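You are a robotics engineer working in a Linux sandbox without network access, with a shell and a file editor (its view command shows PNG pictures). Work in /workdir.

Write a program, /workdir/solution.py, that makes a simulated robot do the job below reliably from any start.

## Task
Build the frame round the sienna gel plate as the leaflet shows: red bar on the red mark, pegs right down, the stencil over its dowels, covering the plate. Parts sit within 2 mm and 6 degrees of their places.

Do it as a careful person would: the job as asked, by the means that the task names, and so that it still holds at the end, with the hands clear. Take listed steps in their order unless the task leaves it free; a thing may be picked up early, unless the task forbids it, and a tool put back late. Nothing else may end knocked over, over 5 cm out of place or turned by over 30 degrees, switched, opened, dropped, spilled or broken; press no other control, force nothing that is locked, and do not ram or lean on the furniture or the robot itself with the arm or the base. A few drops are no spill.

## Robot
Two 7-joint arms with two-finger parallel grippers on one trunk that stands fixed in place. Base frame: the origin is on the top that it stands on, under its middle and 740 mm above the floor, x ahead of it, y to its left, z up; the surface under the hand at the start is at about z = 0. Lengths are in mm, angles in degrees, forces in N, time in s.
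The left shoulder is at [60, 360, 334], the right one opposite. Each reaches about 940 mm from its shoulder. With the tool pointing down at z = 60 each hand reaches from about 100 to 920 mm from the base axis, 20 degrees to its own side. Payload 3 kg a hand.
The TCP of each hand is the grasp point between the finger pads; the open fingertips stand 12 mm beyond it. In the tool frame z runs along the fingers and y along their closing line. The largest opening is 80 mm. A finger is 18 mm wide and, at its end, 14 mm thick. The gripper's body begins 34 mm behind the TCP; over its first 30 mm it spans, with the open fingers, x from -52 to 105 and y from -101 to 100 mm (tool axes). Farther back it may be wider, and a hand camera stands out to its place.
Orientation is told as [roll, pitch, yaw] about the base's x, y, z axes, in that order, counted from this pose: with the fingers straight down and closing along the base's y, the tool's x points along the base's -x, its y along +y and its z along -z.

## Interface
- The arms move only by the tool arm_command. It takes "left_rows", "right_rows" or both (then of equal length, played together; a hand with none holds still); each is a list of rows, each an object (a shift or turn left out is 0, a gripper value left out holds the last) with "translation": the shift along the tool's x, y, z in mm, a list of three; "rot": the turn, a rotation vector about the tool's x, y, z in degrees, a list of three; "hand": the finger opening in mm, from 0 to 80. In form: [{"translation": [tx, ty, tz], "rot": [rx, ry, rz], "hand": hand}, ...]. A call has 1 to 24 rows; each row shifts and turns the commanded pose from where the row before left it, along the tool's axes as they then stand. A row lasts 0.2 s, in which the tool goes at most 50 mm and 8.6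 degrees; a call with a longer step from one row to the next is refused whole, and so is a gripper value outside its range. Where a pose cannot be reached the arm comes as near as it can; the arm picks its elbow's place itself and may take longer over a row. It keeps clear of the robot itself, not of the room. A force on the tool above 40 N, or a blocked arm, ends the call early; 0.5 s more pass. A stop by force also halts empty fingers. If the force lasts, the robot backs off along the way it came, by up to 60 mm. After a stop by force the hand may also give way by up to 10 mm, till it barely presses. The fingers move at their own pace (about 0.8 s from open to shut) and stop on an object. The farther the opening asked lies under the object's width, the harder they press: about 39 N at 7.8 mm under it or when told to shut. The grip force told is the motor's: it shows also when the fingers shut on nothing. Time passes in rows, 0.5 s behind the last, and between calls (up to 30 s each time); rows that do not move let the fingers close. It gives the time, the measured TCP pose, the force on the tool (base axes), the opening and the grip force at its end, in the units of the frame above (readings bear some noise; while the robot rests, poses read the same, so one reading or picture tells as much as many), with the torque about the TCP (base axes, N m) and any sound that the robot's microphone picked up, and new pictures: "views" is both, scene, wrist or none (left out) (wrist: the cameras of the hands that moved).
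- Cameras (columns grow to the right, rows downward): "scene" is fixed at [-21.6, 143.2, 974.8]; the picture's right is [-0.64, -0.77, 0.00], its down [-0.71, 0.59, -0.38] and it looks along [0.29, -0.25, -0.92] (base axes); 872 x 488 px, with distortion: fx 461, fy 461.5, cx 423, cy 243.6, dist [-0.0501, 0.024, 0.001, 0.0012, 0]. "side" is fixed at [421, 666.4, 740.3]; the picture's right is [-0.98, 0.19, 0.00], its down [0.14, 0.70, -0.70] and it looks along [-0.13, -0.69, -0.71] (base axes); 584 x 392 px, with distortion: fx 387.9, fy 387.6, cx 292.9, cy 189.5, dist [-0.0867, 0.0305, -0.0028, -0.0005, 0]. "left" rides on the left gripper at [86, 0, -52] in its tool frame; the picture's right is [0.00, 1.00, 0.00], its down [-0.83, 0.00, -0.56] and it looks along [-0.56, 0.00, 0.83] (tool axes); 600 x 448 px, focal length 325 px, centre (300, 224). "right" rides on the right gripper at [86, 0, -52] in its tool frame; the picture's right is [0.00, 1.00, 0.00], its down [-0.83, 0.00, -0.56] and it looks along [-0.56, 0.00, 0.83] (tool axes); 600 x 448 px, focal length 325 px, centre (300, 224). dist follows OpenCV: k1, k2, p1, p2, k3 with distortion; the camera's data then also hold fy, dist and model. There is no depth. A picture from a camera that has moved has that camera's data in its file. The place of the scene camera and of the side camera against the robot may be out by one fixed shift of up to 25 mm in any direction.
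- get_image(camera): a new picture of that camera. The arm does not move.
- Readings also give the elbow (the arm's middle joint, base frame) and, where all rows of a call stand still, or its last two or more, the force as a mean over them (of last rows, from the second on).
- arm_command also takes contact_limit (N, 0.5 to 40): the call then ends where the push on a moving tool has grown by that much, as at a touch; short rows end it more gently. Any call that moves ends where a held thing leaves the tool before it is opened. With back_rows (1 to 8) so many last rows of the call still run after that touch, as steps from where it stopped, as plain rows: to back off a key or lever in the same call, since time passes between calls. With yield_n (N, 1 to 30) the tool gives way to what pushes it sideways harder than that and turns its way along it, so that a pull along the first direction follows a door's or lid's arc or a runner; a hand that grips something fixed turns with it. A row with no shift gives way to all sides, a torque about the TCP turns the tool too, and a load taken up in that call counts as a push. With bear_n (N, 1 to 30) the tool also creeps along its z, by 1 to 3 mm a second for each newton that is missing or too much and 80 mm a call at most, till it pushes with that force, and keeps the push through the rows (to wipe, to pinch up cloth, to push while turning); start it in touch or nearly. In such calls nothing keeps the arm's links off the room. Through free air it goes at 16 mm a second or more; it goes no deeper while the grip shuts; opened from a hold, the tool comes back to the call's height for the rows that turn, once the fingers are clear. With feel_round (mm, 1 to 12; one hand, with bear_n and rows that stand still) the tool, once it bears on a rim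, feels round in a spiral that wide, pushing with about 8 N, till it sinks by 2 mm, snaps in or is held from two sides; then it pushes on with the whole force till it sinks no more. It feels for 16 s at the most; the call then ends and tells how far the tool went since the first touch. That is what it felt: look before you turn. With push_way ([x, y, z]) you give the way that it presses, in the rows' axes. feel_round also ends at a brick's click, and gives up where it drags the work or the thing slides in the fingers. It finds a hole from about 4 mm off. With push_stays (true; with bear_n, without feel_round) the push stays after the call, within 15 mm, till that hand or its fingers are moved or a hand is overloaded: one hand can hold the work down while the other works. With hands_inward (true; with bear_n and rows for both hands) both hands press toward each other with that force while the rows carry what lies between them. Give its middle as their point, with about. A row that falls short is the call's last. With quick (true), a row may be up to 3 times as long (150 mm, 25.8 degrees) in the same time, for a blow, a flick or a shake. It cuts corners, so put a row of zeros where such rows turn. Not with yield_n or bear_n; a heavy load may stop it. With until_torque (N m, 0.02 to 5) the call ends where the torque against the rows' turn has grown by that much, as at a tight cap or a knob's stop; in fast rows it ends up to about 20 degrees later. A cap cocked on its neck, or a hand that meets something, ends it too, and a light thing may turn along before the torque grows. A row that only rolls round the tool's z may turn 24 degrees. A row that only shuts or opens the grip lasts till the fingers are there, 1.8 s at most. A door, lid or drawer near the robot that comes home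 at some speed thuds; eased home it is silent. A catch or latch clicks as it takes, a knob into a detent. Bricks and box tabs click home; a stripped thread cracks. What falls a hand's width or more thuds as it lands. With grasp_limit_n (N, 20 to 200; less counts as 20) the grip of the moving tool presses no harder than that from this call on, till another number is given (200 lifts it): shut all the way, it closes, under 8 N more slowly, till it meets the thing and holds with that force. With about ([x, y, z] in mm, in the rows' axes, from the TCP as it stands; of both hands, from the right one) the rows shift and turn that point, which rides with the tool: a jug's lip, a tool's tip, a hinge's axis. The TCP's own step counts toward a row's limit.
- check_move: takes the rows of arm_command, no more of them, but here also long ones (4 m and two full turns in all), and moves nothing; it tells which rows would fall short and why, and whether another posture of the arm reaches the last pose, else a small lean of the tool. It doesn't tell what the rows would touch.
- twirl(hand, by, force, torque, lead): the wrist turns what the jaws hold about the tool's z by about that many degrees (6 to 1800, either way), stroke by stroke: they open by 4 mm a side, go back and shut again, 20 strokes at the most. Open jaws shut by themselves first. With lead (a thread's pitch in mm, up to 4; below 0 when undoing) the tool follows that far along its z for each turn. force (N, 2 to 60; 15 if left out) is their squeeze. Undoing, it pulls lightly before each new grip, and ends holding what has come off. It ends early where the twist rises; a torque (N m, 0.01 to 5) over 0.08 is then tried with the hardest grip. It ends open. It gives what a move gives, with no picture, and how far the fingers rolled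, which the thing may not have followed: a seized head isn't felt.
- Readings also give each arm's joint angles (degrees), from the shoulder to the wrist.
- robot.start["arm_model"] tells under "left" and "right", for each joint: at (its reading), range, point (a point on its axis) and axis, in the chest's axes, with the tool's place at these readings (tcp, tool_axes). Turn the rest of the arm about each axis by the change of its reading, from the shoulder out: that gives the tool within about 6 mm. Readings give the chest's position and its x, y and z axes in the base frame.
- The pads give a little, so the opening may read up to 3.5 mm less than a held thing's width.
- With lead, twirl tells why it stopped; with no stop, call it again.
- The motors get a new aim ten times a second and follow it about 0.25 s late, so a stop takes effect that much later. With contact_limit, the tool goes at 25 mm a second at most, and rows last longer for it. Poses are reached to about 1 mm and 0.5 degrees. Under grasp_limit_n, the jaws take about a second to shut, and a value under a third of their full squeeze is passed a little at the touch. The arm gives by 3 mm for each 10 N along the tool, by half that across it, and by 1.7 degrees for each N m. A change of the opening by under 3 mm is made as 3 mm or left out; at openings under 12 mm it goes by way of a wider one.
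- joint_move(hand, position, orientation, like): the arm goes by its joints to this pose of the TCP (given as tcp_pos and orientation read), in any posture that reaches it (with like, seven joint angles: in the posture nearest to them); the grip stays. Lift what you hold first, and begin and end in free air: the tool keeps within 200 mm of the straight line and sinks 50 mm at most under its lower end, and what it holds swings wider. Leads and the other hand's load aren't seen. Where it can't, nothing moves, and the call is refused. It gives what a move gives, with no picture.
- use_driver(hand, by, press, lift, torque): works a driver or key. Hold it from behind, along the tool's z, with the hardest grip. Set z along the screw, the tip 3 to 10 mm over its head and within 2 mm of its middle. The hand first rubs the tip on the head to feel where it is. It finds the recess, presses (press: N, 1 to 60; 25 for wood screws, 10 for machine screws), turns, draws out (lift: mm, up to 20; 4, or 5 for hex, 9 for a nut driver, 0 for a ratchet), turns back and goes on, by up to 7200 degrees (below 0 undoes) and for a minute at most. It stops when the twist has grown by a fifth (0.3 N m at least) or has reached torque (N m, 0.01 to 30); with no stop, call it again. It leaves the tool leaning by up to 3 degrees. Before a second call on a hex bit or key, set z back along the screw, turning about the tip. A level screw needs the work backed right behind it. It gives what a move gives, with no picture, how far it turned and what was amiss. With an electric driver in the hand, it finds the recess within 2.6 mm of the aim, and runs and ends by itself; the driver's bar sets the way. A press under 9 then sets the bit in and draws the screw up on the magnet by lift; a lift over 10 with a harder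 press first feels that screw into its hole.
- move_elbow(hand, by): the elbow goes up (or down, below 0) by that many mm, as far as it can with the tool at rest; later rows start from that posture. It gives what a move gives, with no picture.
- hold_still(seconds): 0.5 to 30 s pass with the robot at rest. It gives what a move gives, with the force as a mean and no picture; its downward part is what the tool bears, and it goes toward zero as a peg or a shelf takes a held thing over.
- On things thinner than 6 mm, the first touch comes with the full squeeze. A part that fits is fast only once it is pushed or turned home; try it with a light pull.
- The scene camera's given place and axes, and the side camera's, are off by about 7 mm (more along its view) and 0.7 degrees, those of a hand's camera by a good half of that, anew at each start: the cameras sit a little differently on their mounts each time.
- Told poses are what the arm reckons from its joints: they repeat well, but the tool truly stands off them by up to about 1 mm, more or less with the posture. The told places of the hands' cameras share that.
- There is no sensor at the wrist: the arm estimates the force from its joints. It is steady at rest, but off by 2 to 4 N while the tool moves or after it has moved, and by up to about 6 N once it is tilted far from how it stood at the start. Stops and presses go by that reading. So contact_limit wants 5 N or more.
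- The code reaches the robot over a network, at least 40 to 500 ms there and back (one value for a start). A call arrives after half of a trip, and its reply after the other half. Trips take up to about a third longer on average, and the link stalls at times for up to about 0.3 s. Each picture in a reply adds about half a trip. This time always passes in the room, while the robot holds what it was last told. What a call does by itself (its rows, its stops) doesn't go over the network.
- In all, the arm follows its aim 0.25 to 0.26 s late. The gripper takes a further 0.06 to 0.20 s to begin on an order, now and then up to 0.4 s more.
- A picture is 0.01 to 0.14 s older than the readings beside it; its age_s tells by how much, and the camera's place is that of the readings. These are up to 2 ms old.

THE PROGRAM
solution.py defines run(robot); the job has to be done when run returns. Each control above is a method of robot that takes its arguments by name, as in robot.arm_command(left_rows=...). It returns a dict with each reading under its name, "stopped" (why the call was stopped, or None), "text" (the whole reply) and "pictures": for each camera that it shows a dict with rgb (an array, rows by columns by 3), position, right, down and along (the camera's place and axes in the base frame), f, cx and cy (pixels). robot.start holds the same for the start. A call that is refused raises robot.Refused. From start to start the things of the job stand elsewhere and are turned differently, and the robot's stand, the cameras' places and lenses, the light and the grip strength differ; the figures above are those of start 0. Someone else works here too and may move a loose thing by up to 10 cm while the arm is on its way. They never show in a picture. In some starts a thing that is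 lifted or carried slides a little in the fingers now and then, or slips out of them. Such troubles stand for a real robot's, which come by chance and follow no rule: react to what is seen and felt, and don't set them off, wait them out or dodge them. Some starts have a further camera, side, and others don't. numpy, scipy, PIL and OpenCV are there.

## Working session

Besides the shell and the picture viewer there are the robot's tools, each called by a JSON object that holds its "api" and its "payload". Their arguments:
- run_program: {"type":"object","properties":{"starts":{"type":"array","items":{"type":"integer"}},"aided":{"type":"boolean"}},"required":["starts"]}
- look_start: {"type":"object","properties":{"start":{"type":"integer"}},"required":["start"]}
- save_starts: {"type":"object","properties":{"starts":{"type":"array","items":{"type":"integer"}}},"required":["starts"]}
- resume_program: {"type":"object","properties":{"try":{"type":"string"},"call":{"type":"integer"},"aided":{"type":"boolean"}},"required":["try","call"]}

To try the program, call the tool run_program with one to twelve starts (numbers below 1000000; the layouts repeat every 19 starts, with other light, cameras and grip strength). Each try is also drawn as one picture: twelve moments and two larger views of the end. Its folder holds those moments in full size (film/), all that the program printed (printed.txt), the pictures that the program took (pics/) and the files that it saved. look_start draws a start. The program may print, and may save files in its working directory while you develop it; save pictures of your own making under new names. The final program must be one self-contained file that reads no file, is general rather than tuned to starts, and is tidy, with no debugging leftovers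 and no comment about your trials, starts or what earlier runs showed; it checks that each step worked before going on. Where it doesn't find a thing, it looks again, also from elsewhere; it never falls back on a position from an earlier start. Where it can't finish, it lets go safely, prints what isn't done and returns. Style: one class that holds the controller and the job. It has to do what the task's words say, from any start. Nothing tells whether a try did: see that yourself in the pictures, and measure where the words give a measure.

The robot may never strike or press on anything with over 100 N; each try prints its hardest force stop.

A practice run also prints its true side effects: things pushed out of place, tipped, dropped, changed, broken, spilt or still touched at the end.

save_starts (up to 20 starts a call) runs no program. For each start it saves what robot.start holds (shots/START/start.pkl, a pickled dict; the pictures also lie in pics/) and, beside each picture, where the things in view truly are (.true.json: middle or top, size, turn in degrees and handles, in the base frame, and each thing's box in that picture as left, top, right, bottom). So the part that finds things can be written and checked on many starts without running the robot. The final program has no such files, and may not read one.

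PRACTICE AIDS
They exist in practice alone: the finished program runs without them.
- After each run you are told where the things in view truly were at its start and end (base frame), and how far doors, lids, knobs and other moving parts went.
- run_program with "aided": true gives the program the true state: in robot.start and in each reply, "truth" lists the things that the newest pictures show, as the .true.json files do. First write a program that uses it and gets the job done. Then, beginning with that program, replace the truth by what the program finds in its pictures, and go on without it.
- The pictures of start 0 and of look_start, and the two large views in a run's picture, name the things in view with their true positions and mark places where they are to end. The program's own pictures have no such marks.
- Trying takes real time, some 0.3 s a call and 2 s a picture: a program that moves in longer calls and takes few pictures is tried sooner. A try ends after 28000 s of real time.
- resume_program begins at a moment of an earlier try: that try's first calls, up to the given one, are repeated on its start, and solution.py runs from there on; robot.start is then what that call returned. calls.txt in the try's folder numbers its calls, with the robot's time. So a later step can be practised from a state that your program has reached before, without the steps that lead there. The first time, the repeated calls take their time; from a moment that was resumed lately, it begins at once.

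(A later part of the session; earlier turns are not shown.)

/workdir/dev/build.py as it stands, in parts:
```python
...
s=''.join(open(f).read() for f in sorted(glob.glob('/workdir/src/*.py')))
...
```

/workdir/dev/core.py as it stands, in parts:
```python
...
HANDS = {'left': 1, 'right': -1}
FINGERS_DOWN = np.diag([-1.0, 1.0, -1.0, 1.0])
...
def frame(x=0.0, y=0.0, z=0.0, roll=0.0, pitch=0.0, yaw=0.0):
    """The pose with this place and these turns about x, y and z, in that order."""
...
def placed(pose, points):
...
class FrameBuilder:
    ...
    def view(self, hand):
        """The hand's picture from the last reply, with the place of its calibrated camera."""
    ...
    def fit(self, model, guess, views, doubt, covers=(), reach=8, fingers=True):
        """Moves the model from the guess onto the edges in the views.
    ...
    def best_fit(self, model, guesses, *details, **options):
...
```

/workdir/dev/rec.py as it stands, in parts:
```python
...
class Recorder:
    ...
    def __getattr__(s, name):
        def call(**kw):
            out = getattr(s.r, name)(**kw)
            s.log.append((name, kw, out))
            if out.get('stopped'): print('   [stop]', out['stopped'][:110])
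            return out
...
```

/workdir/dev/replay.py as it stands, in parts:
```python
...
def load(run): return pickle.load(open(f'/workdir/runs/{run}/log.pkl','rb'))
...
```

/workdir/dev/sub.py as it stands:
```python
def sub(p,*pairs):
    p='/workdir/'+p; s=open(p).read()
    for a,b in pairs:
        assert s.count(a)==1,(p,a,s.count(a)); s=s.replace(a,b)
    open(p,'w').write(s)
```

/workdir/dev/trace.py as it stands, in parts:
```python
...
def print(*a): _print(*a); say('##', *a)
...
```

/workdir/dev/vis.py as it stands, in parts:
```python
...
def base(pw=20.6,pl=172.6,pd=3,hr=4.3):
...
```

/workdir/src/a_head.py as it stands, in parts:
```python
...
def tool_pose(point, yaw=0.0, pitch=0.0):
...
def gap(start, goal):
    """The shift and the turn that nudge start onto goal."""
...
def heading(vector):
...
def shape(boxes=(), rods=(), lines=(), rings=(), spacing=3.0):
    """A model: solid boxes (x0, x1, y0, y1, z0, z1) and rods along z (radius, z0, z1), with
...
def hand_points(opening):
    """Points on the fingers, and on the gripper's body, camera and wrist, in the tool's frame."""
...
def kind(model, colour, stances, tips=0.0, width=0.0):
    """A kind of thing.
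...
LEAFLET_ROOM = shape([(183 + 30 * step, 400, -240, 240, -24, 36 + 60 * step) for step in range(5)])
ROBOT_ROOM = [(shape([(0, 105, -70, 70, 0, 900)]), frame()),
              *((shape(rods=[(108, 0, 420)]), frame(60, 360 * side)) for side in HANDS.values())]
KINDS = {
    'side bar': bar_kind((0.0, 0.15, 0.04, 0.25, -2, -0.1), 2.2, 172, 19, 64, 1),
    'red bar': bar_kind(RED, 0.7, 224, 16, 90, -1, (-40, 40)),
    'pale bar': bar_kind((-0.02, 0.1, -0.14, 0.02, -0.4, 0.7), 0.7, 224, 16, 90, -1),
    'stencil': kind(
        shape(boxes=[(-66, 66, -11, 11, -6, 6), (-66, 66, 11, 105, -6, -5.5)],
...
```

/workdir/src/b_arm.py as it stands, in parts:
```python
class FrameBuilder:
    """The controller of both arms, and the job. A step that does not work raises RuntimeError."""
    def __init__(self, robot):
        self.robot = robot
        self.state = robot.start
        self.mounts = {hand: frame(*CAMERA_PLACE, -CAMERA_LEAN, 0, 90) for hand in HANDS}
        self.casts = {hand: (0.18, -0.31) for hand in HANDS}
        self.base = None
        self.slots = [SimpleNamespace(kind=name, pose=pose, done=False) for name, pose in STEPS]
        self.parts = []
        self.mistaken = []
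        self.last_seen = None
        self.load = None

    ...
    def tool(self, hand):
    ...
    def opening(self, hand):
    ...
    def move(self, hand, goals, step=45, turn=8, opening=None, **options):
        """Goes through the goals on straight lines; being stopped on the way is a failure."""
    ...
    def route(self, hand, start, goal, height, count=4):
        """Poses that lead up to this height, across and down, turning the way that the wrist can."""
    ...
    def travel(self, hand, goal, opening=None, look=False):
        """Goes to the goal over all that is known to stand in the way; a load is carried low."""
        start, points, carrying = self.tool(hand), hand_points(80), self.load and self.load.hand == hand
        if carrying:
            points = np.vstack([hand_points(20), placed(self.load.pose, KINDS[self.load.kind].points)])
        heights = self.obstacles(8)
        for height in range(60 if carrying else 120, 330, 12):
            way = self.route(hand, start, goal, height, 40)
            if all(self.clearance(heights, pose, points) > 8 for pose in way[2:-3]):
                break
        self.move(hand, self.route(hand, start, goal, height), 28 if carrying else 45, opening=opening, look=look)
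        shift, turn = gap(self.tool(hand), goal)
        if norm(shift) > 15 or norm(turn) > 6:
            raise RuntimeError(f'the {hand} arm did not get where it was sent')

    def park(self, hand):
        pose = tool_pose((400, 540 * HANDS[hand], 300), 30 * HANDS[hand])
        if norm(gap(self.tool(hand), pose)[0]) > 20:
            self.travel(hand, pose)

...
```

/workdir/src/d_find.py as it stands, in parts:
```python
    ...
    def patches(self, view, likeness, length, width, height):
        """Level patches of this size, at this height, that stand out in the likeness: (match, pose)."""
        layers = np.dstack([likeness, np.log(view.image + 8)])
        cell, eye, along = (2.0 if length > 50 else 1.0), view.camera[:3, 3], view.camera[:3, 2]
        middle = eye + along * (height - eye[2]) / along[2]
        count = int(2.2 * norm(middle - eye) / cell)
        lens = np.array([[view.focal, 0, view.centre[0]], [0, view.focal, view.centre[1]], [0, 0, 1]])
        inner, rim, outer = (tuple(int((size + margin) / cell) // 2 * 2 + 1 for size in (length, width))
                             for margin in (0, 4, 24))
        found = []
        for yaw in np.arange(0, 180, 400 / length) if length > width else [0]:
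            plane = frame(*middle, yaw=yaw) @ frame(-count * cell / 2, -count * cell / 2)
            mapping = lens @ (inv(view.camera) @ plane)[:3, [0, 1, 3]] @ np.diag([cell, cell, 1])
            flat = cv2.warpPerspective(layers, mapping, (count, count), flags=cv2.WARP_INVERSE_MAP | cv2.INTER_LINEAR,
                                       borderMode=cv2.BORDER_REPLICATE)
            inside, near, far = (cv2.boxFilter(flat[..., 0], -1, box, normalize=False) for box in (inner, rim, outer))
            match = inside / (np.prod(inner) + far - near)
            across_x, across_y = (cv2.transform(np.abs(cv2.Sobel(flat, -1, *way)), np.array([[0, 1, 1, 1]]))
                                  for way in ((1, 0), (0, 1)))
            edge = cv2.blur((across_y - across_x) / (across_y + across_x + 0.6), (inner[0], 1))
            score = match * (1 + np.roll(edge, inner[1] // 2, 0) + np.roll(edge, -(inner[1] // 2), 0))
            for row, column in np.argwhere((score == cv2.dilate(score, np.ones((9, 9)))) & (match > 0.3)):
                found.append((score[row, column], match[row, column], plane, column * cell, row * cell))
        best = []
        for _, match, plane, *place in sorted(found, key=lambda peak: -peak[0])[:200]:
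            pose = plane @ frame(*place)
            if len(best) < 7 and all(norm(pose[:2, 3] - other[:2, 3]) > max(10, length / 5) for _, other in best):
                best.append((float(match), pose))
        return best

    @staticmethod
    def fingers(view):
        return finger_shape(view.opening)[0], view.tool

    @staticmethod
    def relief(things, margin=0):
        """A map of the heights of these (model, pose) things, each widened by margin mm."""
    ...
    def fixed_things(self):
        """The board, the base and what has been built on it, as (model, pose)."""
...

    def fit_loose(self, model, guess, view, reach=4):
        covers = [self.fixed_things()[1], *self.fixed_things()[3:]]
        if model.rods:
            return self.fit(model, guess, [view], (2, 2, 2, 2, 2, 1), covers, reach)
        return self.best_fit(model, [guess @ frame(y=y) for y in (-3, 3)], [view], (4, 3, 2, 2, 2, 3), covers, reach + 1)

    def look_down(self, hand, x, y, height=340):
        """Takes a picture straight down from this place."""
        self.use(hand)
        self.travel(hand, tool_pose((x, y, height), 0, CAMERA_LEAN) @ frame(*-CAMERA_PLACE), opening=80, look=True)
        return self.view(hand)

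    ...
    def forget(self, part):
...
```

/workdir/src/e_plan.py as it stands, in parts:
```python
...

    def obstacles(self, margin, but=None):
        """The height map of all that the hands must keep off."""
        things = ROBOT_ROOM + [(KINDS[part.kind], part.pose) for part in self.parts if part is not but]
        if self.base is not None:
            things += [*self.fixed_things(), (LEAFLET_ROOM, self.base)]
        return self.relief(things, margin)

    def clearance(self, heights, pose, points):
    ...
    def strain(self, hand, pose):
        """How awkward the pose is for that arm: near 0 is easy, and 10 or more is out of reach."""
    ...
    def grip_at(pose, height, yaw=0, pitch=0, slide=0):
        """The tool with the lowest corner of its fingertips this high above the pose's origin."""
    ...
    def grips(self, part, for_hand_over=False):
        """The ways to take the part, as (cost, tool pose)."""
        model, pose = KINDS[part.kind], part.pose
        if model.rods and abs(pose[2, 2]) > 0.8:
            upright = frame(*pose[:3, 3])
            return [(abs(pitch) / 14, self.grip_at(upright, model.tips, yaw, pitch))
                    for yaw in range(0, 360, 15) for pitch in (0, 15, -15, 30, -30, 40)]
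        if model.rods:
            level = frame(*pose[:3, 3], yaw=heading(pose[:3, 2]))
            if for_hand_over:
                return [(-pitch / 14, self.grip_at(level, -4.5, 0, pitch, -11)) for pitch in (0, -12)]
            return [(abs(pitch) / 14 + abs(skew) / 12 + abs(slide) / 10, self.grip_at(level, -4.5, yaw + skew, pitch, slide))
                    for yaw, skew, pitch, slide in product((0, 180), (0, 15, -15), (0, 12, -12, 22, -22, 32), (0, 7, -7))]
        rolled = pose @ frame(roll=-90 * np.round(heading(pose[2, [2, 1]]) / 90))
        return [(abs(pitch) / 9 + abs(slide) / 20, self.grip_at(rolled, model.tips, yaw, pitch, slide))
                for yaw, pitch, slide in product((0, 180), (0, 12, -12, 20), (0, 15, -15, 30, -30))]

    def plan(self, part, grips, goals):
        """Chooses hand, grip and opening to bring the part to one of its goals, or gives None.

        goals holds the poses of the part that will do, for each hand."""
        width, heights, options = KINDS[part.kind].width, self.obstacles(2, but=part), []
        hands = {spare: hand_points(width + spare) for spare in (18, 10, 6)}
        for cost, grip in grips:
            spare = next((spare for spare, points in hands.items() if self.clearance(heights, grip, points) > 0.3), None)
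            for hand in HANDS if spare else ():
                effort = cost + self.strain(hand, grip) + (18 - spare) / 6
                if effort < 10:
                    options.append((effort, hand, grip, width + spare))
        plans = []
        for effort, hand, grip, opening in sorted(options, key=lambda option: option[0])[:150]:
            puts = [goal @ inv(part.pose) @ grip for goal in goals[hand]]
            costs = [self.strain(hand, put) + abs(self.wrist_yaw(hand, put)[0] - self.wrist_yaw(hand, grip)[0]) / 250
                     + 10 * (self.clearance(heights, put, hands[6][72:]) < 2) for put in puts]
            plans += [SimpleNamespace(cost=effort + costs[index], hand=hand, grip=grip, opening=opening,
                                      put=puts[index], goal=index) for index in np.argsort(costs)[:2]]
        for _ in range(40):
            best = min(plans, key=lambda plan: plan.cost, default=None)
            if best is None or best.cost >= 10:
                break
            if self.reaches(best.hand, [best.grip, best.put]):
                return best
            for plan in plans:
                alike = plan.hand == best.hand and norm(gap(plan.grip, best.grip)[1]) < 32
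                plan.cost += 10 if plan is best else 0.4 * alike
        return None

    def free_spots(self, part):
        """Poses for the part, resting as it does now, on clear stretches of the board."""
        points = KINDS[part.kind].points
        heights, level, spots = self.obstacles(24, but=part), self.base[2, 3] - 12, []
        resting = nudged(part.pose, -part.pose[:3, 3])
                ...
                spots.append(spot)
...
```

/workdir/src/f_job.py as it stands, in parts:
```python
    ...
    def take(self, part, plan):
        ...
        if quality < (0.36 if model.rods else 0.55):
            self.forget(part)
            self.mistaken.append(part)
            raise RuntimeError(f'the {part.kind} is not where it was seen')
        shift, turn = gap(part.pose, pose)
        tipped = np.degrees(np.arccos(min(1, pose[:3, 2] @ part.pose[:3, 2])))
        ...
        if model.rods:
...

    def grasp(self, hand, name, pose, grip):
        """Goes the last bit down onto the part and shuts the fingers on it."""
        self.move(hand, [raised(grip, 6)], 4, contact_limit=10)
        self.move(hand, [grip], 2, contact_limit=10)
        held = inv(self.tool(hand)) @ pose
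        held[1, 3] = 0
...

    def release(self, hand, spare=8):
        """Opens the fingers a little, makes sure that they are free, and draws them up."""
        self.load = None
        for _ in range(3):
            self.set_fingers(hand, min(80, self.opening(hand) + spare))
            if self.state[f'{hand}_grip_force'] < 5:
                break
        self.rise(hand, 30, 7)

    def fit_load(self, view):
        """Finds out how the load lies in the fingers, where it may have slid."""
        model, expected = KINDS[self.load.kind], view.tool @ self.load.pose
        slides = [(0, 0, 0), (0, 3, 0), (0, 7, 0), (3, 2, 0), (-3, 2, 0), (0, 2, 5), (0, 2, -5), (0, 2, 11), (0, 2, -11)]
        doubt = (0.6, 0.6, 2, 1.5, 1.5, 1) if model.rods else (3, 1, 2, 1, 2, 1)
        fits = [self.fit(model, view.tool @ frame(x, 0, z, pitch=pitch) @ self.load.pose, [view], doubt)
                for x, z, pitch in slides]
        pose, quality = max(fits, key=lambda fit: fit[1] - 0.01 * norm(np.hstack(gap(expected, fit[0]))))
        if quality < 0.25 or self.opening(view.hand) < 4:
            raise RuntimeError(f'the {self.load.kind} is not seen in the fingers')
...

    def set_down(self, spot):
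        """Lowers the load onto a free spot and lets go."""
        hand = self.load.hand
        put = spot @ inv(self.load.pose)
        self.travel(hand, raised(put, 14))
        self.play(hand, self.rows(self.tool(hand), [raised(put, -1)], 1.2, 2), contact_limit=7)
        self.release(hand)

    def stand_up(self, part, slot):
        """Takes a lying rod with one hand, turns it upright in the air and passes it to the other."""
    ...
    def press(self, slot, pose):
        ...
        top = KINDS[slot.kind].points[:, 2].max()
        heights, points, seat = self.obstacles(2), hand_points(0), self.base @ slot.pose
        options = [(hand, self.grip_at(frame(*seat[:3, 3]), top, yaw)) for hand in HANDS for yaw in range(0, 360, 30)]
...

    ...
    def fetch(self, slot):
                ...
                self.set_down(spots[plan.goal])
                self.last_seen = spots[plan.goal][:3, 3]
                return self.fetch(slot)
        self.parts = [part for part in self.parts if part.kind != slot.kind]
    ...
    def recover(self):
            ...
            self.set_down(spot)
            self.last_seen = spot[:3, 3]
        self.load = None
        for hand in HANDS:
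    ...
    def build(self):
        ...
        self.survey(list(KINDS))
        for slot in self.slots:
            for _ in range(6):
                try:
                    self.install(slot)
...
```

View /tmp/m.png

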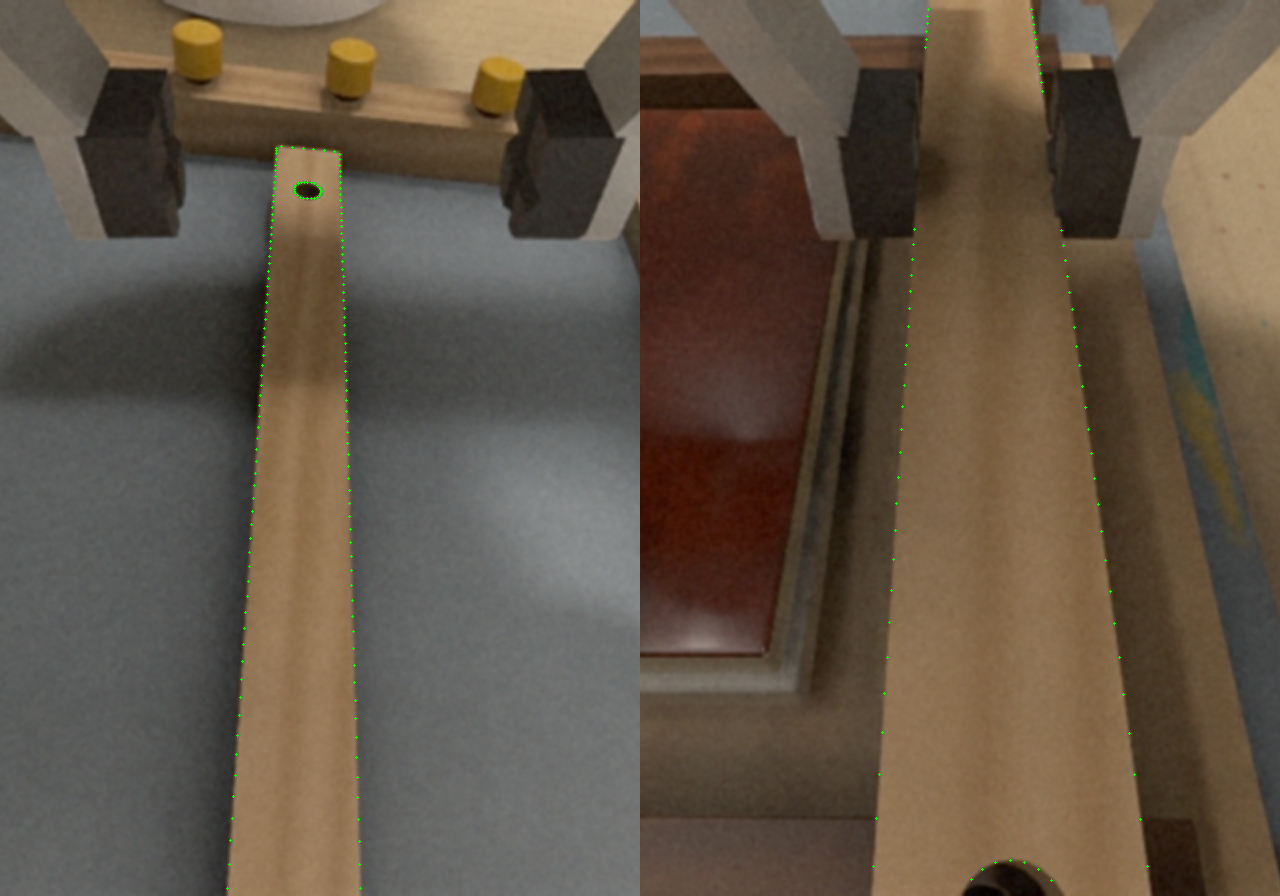

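```bash
cd /workdir && cut -c1-190 runs/025_start7/trace.txt | grep -v "fit: seat\|note_parts\|calibrate\|reaches" | awk 'NR>=13 && NR<=28 || NR>50'; grep -c reaches runs/025_start7/trace.txt; echo; cut -c1-220 runs/025_start10/trace.txt | grep -v "fit: seat\|note_parts\|calibrate\|reaches" | tail -42 | head -30; grep reaches runs/025_start10/trace.txt | tail -5 | cut -c1-260
```

```text
  53   152s forget: hover q0.92 (385.7 -286.5 20.9|z -0.00 0.00 1.00|x179) true [385.0, -287.0, 20.0] t0
  56   157s grasp: left w19.2 f27 held (-0.5 0.0 13.0|z -0.00 -0.00 -1.00|x-180)
  59   165s fit_load: red bar held (-1.1 0.0 13.6|z -0.00 -0.00 -1.00|x0) w19.2  world [386.36   6.53  55.39] true [386.0, 6.0, 55.0] t0
  69   192s measure: red bar err mean [ 0.62  0.34 -0.15] max 0.7 tilt 0.9 base [320.56   8.19  24.44] true [385.0, 8.0, 32.0] t0
  70   192s plan: pale bar (386.2 -227.3 20.8|z 0.01 -0.09 1.00|x1) -> left cost 0.9 open 38 grip (386.3 -228.4 33.8|z -0.01 0.09 -1.00|x1) put (256.6 8.3 45.4|z -0.00 -0.00 -1.00|x90)
  73   202s forget: hover q0.83 (387.1 -226.2 21.7|z 0.00 -0.08 1.00|x1) true [385.0, -227.0, 20.0] t0
## pale bar: the fingers missed the pale bar
  78   210s recover: done
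  84   229s plan: pale bar (400.9 -167.1 19.0|z 0.02 -0.16 0.99|x8) -> left cost 0.7 open 38 grip (401.1 -169.2 31.8|z -0.02 0.16 -0.99|x8) put (256.6 8.3 45.4|z -0.00 0.00 -1.00|x90)
  87   240s forget: hover q0.84 (399.7 -166.5 21.1|z 0.02 -0.16 0.99|x8) true [400.0, -168.0, 20.0] t0
  90   245s grasp: left w19.5 f27 held (-0.4 0.0 12.7|z -0.01 0.00 -1.00|x-0)
  93   252s fit_load: pale bar held (2.6 -0.1 13.7|z 0.00 0.00 -1.00|x0) w19.2  world [256.22  10.86  55.47] true [257.0, 8.0, 55.0] t5
 103   279s measure: pale bar err mean [ 0.51  0.69 -0.01] max 0.8 tilt 1.1 base [320.34   8.21  24.28] true [257.0, 9.0, 32.0] t0
 104   279s plan: peg (247.9 -167.6 30.4|z -0.02 0.01 1.00|x0) -> left cost 0.1 open 34 grip (247.9 -167.6 50.7|z 0.00 0.00 -1.00|x90) put (384.8 98.0 54.6|z -0.02 0.01 -1.00|x90)
 106   287s forget: hover q0.60 (245.5 -167.7 28.4|z -0.01 0.02 1.00|x-0) true [245.0, -167.0, 30.0] t0
 109   292s grasp: left w14.6 f28 held (0.2 0.0 20.4|z 0.01 -0.02 -1.00|x90)
 234   528s push_down: short -1.0  off [ 0.3  -0.6  -0.99]
 239   541s measure: peg err mean [ 1.27  0.16 -0.55] max 1.5 tilt 2.1 base [320.52   7.43  24.26] true [385.0, -82.0, 34.0] t4
 244   546s plan: dowel (186.9 294.3 18.1|z 0.00 -0.01 1.00|x0) -> none
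 248   546s plan: dowel (186.7 172.6 5.9|z 1.00 -0.03 0.00|x-2) -> none
 248   546s plan: dowel (186.7 172.6 5.9|z -1.00 0.03 -0.00|x-2) -> none
 252   546s plan: dowel (186.9 294.3 18.1|z 0.00 -0.01 1.00|x0) -> none
 253   546s plan: dowel (186.7 172.6 5.9|z -1.00 0.03 -0.00|x-2) -> right cost 0.4 open 30 grip (186.7 172.6 13.7|z 0.00 0.00 -1.00|x-2) put (368.3 183.5 26.1|z -0.00 0.00 -1.00|x-1)
 256   562s forget: hover q0.54 (188.4 172.5 6.8|z -1.00 0.03 -0.01|x-2) true [187.0, 173.0, 6.0] t90
 259   567s grasp: right w11.1 f27 held (0.2 0.0 7.4|z -1.00 -0.00 0.00|x-43)
 265   578s plan: dowel (186.9 294.3 18.1|z 0.00 -0.01 1.00|x0) -> right cost 2.4 open 30 grip (186.9 294.3 34.4|z -0.43 0.25 -0.87|x-30) put (384.6 -32.3 58.6|z -0.35 0.34 -0.87|x-45)
 267   584s forget: hover q0.71 (187.9 293.9 17.6|z 0.00 -0.00 1.00|x0) true [187.0, 294.0, 18.0] t0
 270   589s grasp: right w11.1 f27 held (7.8 0.0 14.0|z -0.50 -0.00 -0.87|x-34)
 273   597s fit_load: dowel held (7.9 0.3 14.1|z -0.50 0.00 -0.87|x-49) w11.1  world [384.53 -32.55  65.11] true [384.0, -32.0, 65.0] t0
 289   623s push_down: short -0.4  off [-0.02 -0.26 -0.4 ]
 294   635s measure: dowel err mean [-0.1   0.02  0.09] max 0.4 tilt 1.2 base [321.52   7.21  23.79] true [385.0, -32.0, 42.0] t0
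 297   644s plan: dowel (296.9 75.5 29.0|z 1.00 0.00 0.00|x0) -> none
 297   644s plan: dowel (296.9 75.5 29.0|z -1.00 -0.00 -0.00|x0) -> none
 297   644s plan: dowel (296.9 75.5 29.0|z -1.00 -0.00 -0.00|x0) -> none
## dowel: no hand can take the dowel
 297   644s recover: done
 303   654s plan: dowel (367.2 181.8 17.1|z 1.00 -0.01 -0.01|x179) -> left cost 1.6 open 30 grip (356.2 181.9 24.9|z 0.00 0.00 -1.00|x179) put (402.6 7.2 178.9|z -0.34 -0.94 0.01|x-110)
 305   662s forget: hover q0.52 (368.6 183.8 16.7|z 1.00 -0.03 0.02|x-1) true [368.0, 183.0, 18.0] t90
 308   667s grasp: left w11.1 f27 held (-11.0 0.0 7.7|z -1.00 -0.00 -0.02|x-175)
 312   679s fit_load: dowel held (-12.2 0.0 7.3|z -1.00 0.00 -0.02|x-175) w11.1  world [401.24   0.74 191.69] true [401.0, 1.0, 190.0] t179
 313   684s fit: stand_up dowel q0.70 [ 0.48 -1.14  0.04  0.29 -0.11  0.  ]
 317   691s grasp: right w11.1 f27 held (0.2 0.0 15.5|z -0.02 -0.00 -1.00|x-0)
 323   706s fit_load: dowel held (-0.3 -0.1 17.1|z -0.00 0.00 -1.00|x-90) w11.1  world [384.77  48.14  63.31] true [384.0, 49.0, 63.0] t179
 341   734s push_down: short -3.2  off [-0.04 -0.75 -2.91]
 345   744s measure: dowel err mean [-0.09  0.52  0.87] max 1.1 tilt 1.9 base [321.53   7.56  23.73] true [384.0, 48.0, 42.0] t177
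 347   749s plan: stencil (439.7 298.1 19.2|z 0.01 0.01 1.00|x91) -> left cost 0.4 open 40 grip (439.8 298.2 28.7|z -0.01 -0.01 -1.00|x91) put (385.5 7.4 56.0|z 0.00 0.00 -1.00|x90)
 349   757s forget: hover q0.91 (439.7 298.1 18.6|z 0.00 0.00 1.00|x91) true [393.0, 297.0, 19.0] t0
 352   762s grasp: left w21.3 f26 held (-0.0 0.0 9.8|z 0.00 0.00 -1.00|x-0)
 355   769s fit_load: stencil held (0.3 0.0 9.6|z 0.00 -0.00 -1.00|x0) w21.3  world [358.34   7.87  74.52] true [311.0, 8.0, 74.0] t0
 372   797s push_down: short 0.1  off [ 0.38 -0.37  0.23]
 376   807s measure: stencil err mean [0.06 0.09 0.21] max 0.4 tilt 0.1 base [320.7    7.52  23.92] true [338.0, 7.0, 47.0] t0
## Not done: []
## cpu 28 s
14

 189   418s plan: peg (245.4 -316.8 30.0|z -0.01 -0.00 1.00|x-0) -> left cost 0.4 open 34 grip (245.4 -316.8 50.3|z 0.00 0.00 -1.00|x45) put (384.2 -81.5 54.1|z -0.01 -0.00 -1.00|x45)
 192   428s forget: hover q0.70 (244.7 -316.3 29.4|z 0.01 -0.01 1.00|x0) true [245.0, -317.0, 30.0] t0
 195   432s grasp: left w14.9 f30 held (0.5 0.0 19.8|z -0.00 0.01 -1.00|x45)
 198   439s fit_load: peg held (2.0 0.2 19.5|z -0.08 -0.00 -1.00|x45) w14.9  world [385.46 -81.08  64.54] true [384.0, -83.0, 64.0] t1
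 200   443s fit_load: peg held (2.0 0.2 19.4|z -0.08 -0.01 -1.00|x45) w14.9  world [382.63 -81.43  64.25] true [382.0, -83.0, 64.0] t5
 209   456s push_down: short 23.4  off [ 0.52 -0.39 23.53]
##    [stop] stopped in row 3 (left hand): it sank and bears again, or is held from two sides; the commanded pose is now th
##    [stop] stopped in row 3 (left hand): the force on the tool passed its limit at 47 N (the readings are from after the 
 228   488s push_down: short -0.9  off [-0.3  -0.8  -0.87]
 233   500s measure: peg err mean [ 0.95  0.75 -0.55] max 1.1 tilt 2.0 base [320.18   8.31  24.05] true [385.0, -81.0, 34.0] t3
 235   505s plan: dowel (172.3 174.4 17.7|z -0.01 -0.01 1.00|x-0) -> right cost 0.1 open 30 grip (172.3 174.4 31.2|z 0.00 0.00 -1.00|x-75) put (384.5 -31.3 55.6|z -0.01 -0.01 -1.00|x-75)
 238   514s forget: hover q0.71 (171.5 174.4 17.0|z -0.01 0.01 1.00|x-0) true [171.0, 174.0, 18.0] t0
 241   519s grasp: right w10.9 f30 held (0.3 0.0 13.3|z -0.01 0.00 -1.00|x-75)
 244   527s fit_load: dowel held (0.1 -0.0 12.3|z -0.00 -0.00 -1.00|x-75) w10.9  world [384.31 -30.38  66.28] true [384.0, -30.0, 66.0] t1
 263   556s push_down: short -0.7  off [ 0.02  0.66 -0.63]
 267   566s measure: dowel err mean [-0.07  0.31  0.24] max 0.6 tilt 1.0 base [320.28   8.13  23.99] true [384.0, -31.0, 42.0] t0
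 267   566s plan: dowel (168.1 273.1 17.8|z -0.00 -0.01 1.00|x-0) -> none
 267   566s plan: dowel (168.1 273.1 17.8|z -0.00 -0.01 1.00|x-0) -> none
## dowel: no hand can take the dowel
 267   566s recover: done
 270   576s plan: dowel (167.2 273.3 18.0|z 0.02 0.00 1.00|x-0) -> none
 270   576s plan: dowel (167.2 273.3 18.0|z 0.02 0.00 1.00|x-0) -> none
## dowel: no hand can take the dowel
 270   576s recover: done
 272   580s plan: dowel (166.9 272.7 18.2|z 0.01 0.01 1.00|x-0) -> none
 272   580s plan: dowel (166.9 272.7 18.2|z 0.01 0.01 1.00|x-0) -> none
## dowel: no hand can take the dowel
 272   580s recover: done
 274   584s plan: dowel (167.1 273.0 18.0|z 0.01 0.00 1.00|x-0) -> none
 274   584s plan: dowel (167.1 273.0 18.0|z 0.01 0.00 1.00|x-0) -> none
```

```bash
cd /workdir && cat > dev/slides.py <<'E'
import sys,glob; sys.path.insert(0,'/workdir/dev')
from replay import *
for run in sys.argv[1:]:
    log=load(run); held={}
    for i,(n,kw,r) in enumerate(log):
        if 'left_tcp_pos' not in r or 'truth' not in r: continue
        for h in HANDS:
            T=frame(*r[h+'_tcp_pos'],*r[h+'_orientation'])@FINGERS_DOWN
            c=[t for t in r['truth'] if 'tilt' in t and 'base' not in t['name'] and 'board' not in t['name']]
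            if r[h+'_grip_force']>15 and r[h+'_grip_width']>5 and c:
                if h not in held:
                    t=min(c,key=lambda t:norm(np.array(t['centre'])-T[:3,3])); held[h]=(t['name'],None,i,0)
                t=min([t for t in c if t['name']==held[h][0]],key=lambda t:norm(np.array(t['centre'])-T[:3,3]),default=None)
                if t is None: continue
                rel=placed(inv(T),t['centre'])
                if held[h][1] is not None and norm(rel-held[h][1])>1.8 and T[2,3]>50 and abs(r[h+'_force'][2])<5 and i-held[h][2]<7:
                    print(run,i,h,t['name'],held[h][1],'->',rel,'tilt',held[h][3],t['tilt'],'z',T[2,3])
                held[h]=(t['name'],rel,held[h][2],t['tilt'])
            else: held.pop(h,None)
E
python dev/slides.py 024_start0 025_start1 025_start7 025_start10; python - <<'E'
import sys; sys.path.insert(0,'/workdir/dev')
from replay import *
log=load('025_start1')
for i in range(236,244): r=log[i][2]; print(i,log[i][0],r.get('left_tcp_pos'),r.get('left_orientation'),r.get('left_joint angles'),r['text'][-260:].split('\n')[-1])
E
```

```text
024_start0 322 right register dowel [-1.21 -0.51 14.  ] -> [-1.15 -0.69 15.82] tilt 0 1 z 85.8
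025_start10 56 right red back bar [ 0.84 -0.25 13.2 ] -> [-0.7   0.69 12.9 ] tilt 0 1 z 76.9
236 check_move None None None every row is in reach
237 arm_command [273.0, -348.5, 324.6] [-0.5, -5.1, -119.0] [36.8, 49.0, 58.9, 68.6, -37.7, 78.7, -29.2] chest axes: [[1.0, 0.0, 0.0], [0.0, 1.0, 0.0], [0.0, 0.0, 1.0]]
238 arm_command [289.1, -316.1, 121.5] [-0.4, -5.1, -118.9] [31.7, 56.9, 51.2, 86.9, -45.7, 55.9, -25.3] chest axes: [[1.0, 0.0, 0.0], [0.0, 1.0, 0.0], [0.0, 0.0, 1.0]]
239 arm_command [289.1, -316.2, 121.6] [-0.4, -5.1, -118.9] [31.7, 56.9, 51.2, 86.9, -45.7, 55.9, -25.3] chest axes: [[1.0, 0.0, 0.0], [0.0, 1.0, 0.0], [0.0, 0.0, 1.0]]
240 arm_command [289.5, -316.0, 152.3] [-0.4, -5.1, -118.9] [30.1, 55.0, 53.9, 86.9, -45.0, 58.7, -25.5] chest axes: [[1.0, 0.0, 0.0], [0.0, 1.0, 0.0], [0.0, 0.0, 1.0]]
241 check_move None None None every row is in reach
242 arm_command [245.6, -416.1, 117.5] [0.0, -15.0, -150.0] [47.1, 75.2, 56.5, 53.6, -43.1, 66.5, -63.4] chest axes: [[1.0, 0.0, 0.0], [0.0, 1.0, 0.0], [0.0, 0.0, 1.0]]
243 arm_command [246.4, -415.9, 76.3] [0.0, -15.0, -150.0] [48.3, 78.7, 54.6, 51.8, -43.4, 63.9, -64.5] chest axes: [[1.0, 0.0, 0.0], [0.0, 1.0, 0.0], [0.0, 0.0, 1.0]]
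```

```bash
cd /workdir && python - <<'E'
import sys; sys.path.insert(0,'dev')
from sub import sub
sub('src/a_head.py',
("(shape(rods=[(108, 0, 420)]), frame(60, 360 * side))","(shape(rods=[(102, 0, 420)]), frame(60, 360 * side))"))
sub('src/b_arm.py',
("""        heights = self.obstacles(8)
        for height in range(60 if carrying else 120, 330, 12):
            way = self.route(hand, start, goal, height, 40)
            if all(self.clearance(heights, pose, points) > 8 for pose in way[2:-3]):
                break
        self.move(hand, self.route(hand, start, goal, height), 28 if carrying else 45, opening=opening, look=look)
        shift, turn = gap(self.tool(hand), goal)
        if norm(shift) > 15 or norm(turn) > 6:
            raise RuntimeError(f'the {hand} arm did not get where it was sent')
""","""        heights, step = self.relief(self.obstacles(), 8), 28 if carrying else 45
        for height in range(60 if carrying else 120, 250, 12):
            way = self.route(hand, start, goal, height, 40)
            if all(self.clearance(heights, pose, points) > 8 for pose in way[2:-3]):
                break
        for _ in range(3):
            if _ == 0 or not self.at(hand, way[-2]):
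                self.move(hand, self.route(hand, self.tool(hand), goal, height)[:-1], step, opening=opening)
        if self.at(hand, way[-2]):
            self.move(hand, [goal], step, look=look)
        if not self.at(hand, goal):
            raise RuntimeError(f'the {hand} arm did not get where it was sent')
""".replace("""        for _ in range(3):
            if _ == 0 or not self.at(hand, way[-2]):
                self.move(hand, self.route(hand, self.tool(hand), goal, height)[:-1], step, opening=opening)
        if self.at(hand, way[-2]):
            self.move(hand, [goal], step, look=look)
        if not self.at(hand, goal):
            raise""","""        for _ in range(3):
            self.move(hand, self.route(hand, self.tool(hand), goal, height)[:-1], step, opening=opening)
            if self.at(hand, way[-2]):
                self.move(hand, [goal], step, look=look)
                break
        if not self.at(hand, goal):
            raise""")),
("""    def park(self, hand):
        pose = tool_pose((400, 540 * HANDS[hand], 300), 30 * HANDS[hand])
        if norm(gap(self.tool(hand), pose)[0]) > 20:
""","""    def at(self, hand, pose):
        shift, turn = gap(self.tool(hand), pose)
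        return norm(shift) < 12 and norm(turn) < 5

    def park(self, hand):
        pose = tool_pose((400, 540 * HANDS[hand], 300), 30 * HANDS[hand])
        if not self.at(hand, pose):
"""),
("        self.last_seen = None\n","        self.tried = []\n        self.last_seen = None\n"))
sub('src/e_plan.py',
('''    def obstacles(self, margin, but=None):
        """The height map of all that the hands must keep off."""
        things = ROBOT_ROOM + [(KINDS[part.kind], part.pose) for part in self.parts if part is not but]
        if self.base is not None:
            things += [*self.fixed_things(), (LEAFLET_ROOM, self.base)]
        return self.relief(things, margin)
''','''    def obstacles(self, but=None):
        """All that the hands must keep off, as (model, pose)."""
        things = [(KINDS[part.kind], part.pose) for part in self.parts if part is not but]
        return things if self.base is None else [*things, *self.fixed_things(), (LEAFLET_ROOM, self.base)]
'''),
("""            return [(abs(pitch) / 14, self.grip_at(upright, model.tips, yaw, pitch))
                    for yaw in range(0, 360, 15) for pitch in (0, 15, -15, 30, -30, 40)]""",
"""            return [(abs(pitch) / 14, self.grip_at(upright, model.tips, yaw, pitch))
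                    for yaw in range(0, 360, 15) for pitch in (0, 15, -15, 22, -22, 30, -30, 40)]"""),
("""        width, heights, options = KINDS[part.kind].width, self.obstacles(2, but=part), []
""","""        width, heights, options = KINDS[part.kind].width, self.relief(self.obstacles(but=part) + ROBOT_ROOM, 2), []
"""),
("""                effort = cost + self.strain(hand, grip) + (18 - spare) / 6
""","""                effort = cost + self.strain(hand, grip) + (18 - spare) / 6
                effort += sum(self.alike(plan, hand, grip) for plan in self.tried)
"""),
("""                return best
            for plan in plans:
                alike = plan.hand == best.hand and norm(gap(plan.grip, best.grip)[1]) < 32
                plan.cost += 10 if plan is best else 0.4 * alike
        return None
""","""                self.tried.append(best)
                return best
            for plan in plans:
                plan.cost += 10 if plan is best else 0.4 * self.alike(best, plan.hand, plan.grip)
        return None

    @staticmethod
    def alike(plan, hand, grip):
        \"\"\"Whether the plan takes its part with this hand and much the same grip.\"\"\"
        return plan.hand == hand and norm(plan.grip[:3, 3] - grip[:3, 3]) < 12 and norm(gap(plan.grip, grip)[1]) < 32
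"""),
("heights, level, spots = self.obstacles(24, but=part),","heights, level, spots = self.relief(self.obstacles(but=part), 24),"))
sub('src/d_find.py',
("""    def fit_loose(self, model, guess, view, reach=4):
        covers = [self.fixed_things()[1], *self.fixed_things()[3:]]
        if model.rods:
            return self.fit(model, guess, [view], (2, 2, 2, 2, 2, 1), covers, reach)
        return self.best_fit(model, [guess @ frame(y=y) for y in (-3, 3)], [view], (4, 3, 2, 2, 2, 3), covers, reach + 1)
""","""    def fit_loose(self, model, guess, view, reach=4):
        \"\"\"Fits a part that rests as guessed. A long one may lean on something, if that fits clearly better.\"\"\"
        covers, upright = [self.fixed_things()[1], *self.fixed_things()[3:]], np.abs(guess[2, :3]) > 0.9
        resting = np.r_[np.where(upright, 0.3, 3), np.where(upright, 3, 0.2)]
        if model.rods:
            return self.fit(model, guess, [view], resting, covers, reach)
        guesses = [guess @ frame(y=y) for y in (-3, 3)]
        level, leaning = (self.best_fit(model, guesses, [view], doubt, covers, reach + 1)
                          for doubt in (resting, (4, 3, 2, 2, 2, 3)))
        return leaning if leaning[1] > level[1] + 0.1 else level
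"""))
sub('src/f_job.py',
("""        self.forget(part)
        self.grasp(hand, part.kind, pose, grip)
""","""        self.forget(part)
        self.last_seen = pose[:3, 3]
        self.grasp(hand, part.kind, pose, grip)
"""),
("""        self.move(hand, [grip], 2, contact_limit=10)
        held = inv""","""        self.move(hand, [grip], 2, contact_limit=10, look=True)
        if self.fit(KINDS[name], pose, [self.view(hand)], (1, 1, 1, 0.5, 0.5, 0.7), [self.fixed_things()[1]], 7)[1] < 0.33:
            raise RuntimeError(f'the {name} is no longer between the fingers')
        held = inv"""),
("""        slides = [(0, 0, 0), (0, 3, 0), (0, 7, 0), (3, 2, 0), (-3, 2, 0), (0, 2, 5), (0, 2, -5), (0, 2, 11), (0, 2, -11)]
        doubt = (0.6, 0.6, 2, 1.5, 1.5, 1) if model.rods else (3, 1, 2, 1, 2, 1)
        fits = [self.fit(model, view.tool @ frame(x, 0, z, pitch=pitch) @ self.load.pose, [view], doubt)
                for x, z, pitch in slides]
        pose, quality = max(fits, key=lambda fit: fit[1] - 0.01 * norm(np.hstack(gap(expected, fit[0]))))
""","""        slides = [(0, 0, 0), (0, 3, 0), (0, 6, 0), (4, 0, 0), (-4, 0, 0), (0, 1, 5), (0, 1, -5), (0, 1, 11), (0, 1, -11)]
        doubt = (0.5, 0.5, 1.5, 0.7, 0.7, 1) if model.rods else (1.5, 1, 2, 0.5, 1, 1)
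        fits = [self.fit(model, view.tool @ frame(x, 0, z, pitch=pitch) @ self.load.pose, [view], doubt, reach=6)
                for x, z, pitch in slides]
        pose, quality = max(fits, key=lambda fit: fit[1] - min(0.15, 0.035 * norm(np.hstack(gap(expected, fit[0])))))
"""),
("""        hand = self.load.hand
        put = spot @ inv(self.load.pose)
""","""        hand, name = self.load.hand, self.load.kind
        put = spot @ inv(self.load.pose)
"""),
("""contact_limit=7)
        self.release(hand)
""","""contact_limit=7)
        self.release(hand)
        self.parts.append(SimpleNamespace(kind=name, pose=spot, merit=0.5, rivals=[]))
"""),
("heights, points, seat = self.obstacles(2), hand_points(0)","heights, points, seat = self.relief(self.obstacles(), 2), hand_points(0)"),
("                self.last_seen = spots[plan.goal][:3, 3]\n",""),
("            self.last_seen = spot[:3, 3]\n",""),
("""        for slot in self.slots:
            for _ in range(6):""","""        for slot in self.slots:
            self.tried = []
            for _ in range(6):"""))
E
cat > dev/trace.py <<'E'

import functools, sys, copy
OUT = open('trace.txt', 'w'); CASES = []
def say(*a): OUT.write(" ".join(map(str, a)) + "\n"); OUT.flush()
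def P(T): return '(%.1f %.1f %.1f|z %.2f %.2f %.2f|x%.0f)' % (*T[:3, 3], *T[:3, 2], heading(T[:3, 0]))
def V(v): return '[%s]' % ' '.join('%.1f' % x for x in v)
def tilt(T): return np.degrees(np.arccos(min(1, abs(T[2, 2]))))
def name_of(m): return next((k for k, v in KINDS.items() if v is m), 'base' if len(m.points) > 500 else 'fingers')
def wrap(name, after):
    f = getattr(FrameBuilder, name)
    @functools.wraps(f)
    def g(self, *a, **k):
        if name in ('fit_load', 'measure', 'grasp', 'take'):
            CASES.append((name, len(self.robot.log) - 1, copy.deepcopy({k: v for k, v in vars(self).items() if k not in ('robot', 'state')}), [x for x in a if not hasattr(x, 'image')]))
        r = f(self, *a, **k); caller = sys._getframe(1).f_code.co_name
        t = after(self, r, caller, *a, **k)
        if t: say('%4d %4.0fs %s: %s' % (len(self.robot.log) - 1, self.state['time_s'], name, t))
        return r
    setattr(FrameBuilder, name, g)
def truths(self, kind, pose, limit=1.6):
    c = [t for t in self.state.get('truth', []) if kind.split()[0] in t['name'] and 'tilt' in t]
    mid = placed(pose, (0, 47, 0) if kind == 'stencil' else (0, 0, 0))
    t = min(c, key=lambda t: norm(np.array(t['centre']) - mid), default=None)
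    if not t: return ''
    tt = min(t['tilt'], 180 - t['tilt']); e = mid - t['centre']
    return ' ERR%s t%.0f/%s%s' % (V(e), tilt(pose), tt, ' !!' if np.abs(e).max() > limit or abs(tt - tilt(pose)) > 2.6 else '')
def on_fit(self, r, caller, model, guess, *a, **k):
    d = np.hstack(gap(guess, r[0]))
    if caller in ('stand_up', 'calibrate', 'grasp') or caller in ('track_base', 'seat') and (r[1] < .6 or norm(d[:3]) > 2):
        return '%s %s q%.2f %s%s' % (caller, name_of(model), r[1], V(d), ' !!' if r[1] < .45 else '')
wrap('fit', on_fit)
wrap('fit_load', lambda s, r, c, v: '%s held %s w%.1f%s' % (s.load.kind, P(s.load.pose), v.opening, truths(s, s.load.kind, r[1])))
FITS = []
wrap('fit_loose', lambda s, r, c, m, g, *a: c in ('take', '<listcomp>') and FITS.append((r[1], 'q%.2f %s%s' % (r[1], P(r[0]), truths(s, name_of(m), r[0], 2)))))
def flush(s, *a, **k):
    t = FITS and 'hover %s' % max(FITS)[1]; FITS.clear(); return t
wrap('forget', flush)
wrap('take', lambda *a, **k: None)
wrap('note_parts', lambda s, r, c, v: ' '.join('%s%.2f(%.0f,%.0f,%.0f)' % (p.kind[:4], p.merit, *p.pose[:3, 3]) for p in s.parts))
wrap('reaches', lambda s, r, c, h, g: not r and '%s NO %s %s' % (h, ' '.join(P(x) for x in g), s.robot.log[-1][2]['text'][:140].replace('\n', ' ')))
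wrap('plan', lambda s, r, c, p, *a: '%s %s -> ' % (p.kind, P(p.pose)) + ('%s cost %.1f open %d grip %s put %s%s' % (r.hand, r.cost, r.opening, P(r.grip), P(r.put), ' !!' * int(r.cost > 4)) if r else 'none !!'))
wrap('grasp', lambda s, r, c, h, *a: '%s w%.1f f%.0f held %s' % (h, s.opening(h), s.state[h + '_grip_force'], P(s.load.pose)))
wrap('push_down', lambda s, r, c, h, g, *a: 'short %.1f off %s%s' % (r, V(gap(g, s.tool(h))[0]), ' !!' * int(r > 1.2)))
wrap('measure', lambda s, r, c, h, slot: '%s err mean %s max %.1f base %s%s%s' % (slot.kind, V(r[1].mean(0)), np.abs(r[1]).max(), V(s.base[:3, 3]), truths(s, slot.kind, r[0]), ' !!' * int(np.abs(r[1]).max() > 1.6)))
wrap('recover', lambda s, r, c: flush(s) or 'done')
_print = print
def print(*a): _print(*(str(x)[:100] if 'Traceback' not in str(x) else x for x in a)); say('##', *a)
def dev_main(robot):
    try: FrameBuilder(robot).build()
    finally: pickle.dump(CASES, open('cases.pkl', 'wb'))
E
sed -i "s/if out.get('stopped'): print('   \[stop\]', out\['stopped'\]\[:110\])/if out.get('stopped'): say('## [stop]', len(s.log) - 1, out['stopped'][:110])/" dev/rec.py
cat > dev/sum.sh <<'E'
#!/bin/bash
# anomalies of a run:  dev/sum.sh 026
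for d in /workdir/runs/$1_*; do echo "== $(basename $d)"; grep '!!\|^##' $d/trace.txt | grep -v "cpu\|Not done: \[\]" | cut -c1-${2:-170}; done
E
chmod +x dev/sum.sh
python dev/build.py dev dev/trace.py
```

```text
1151 lines
```

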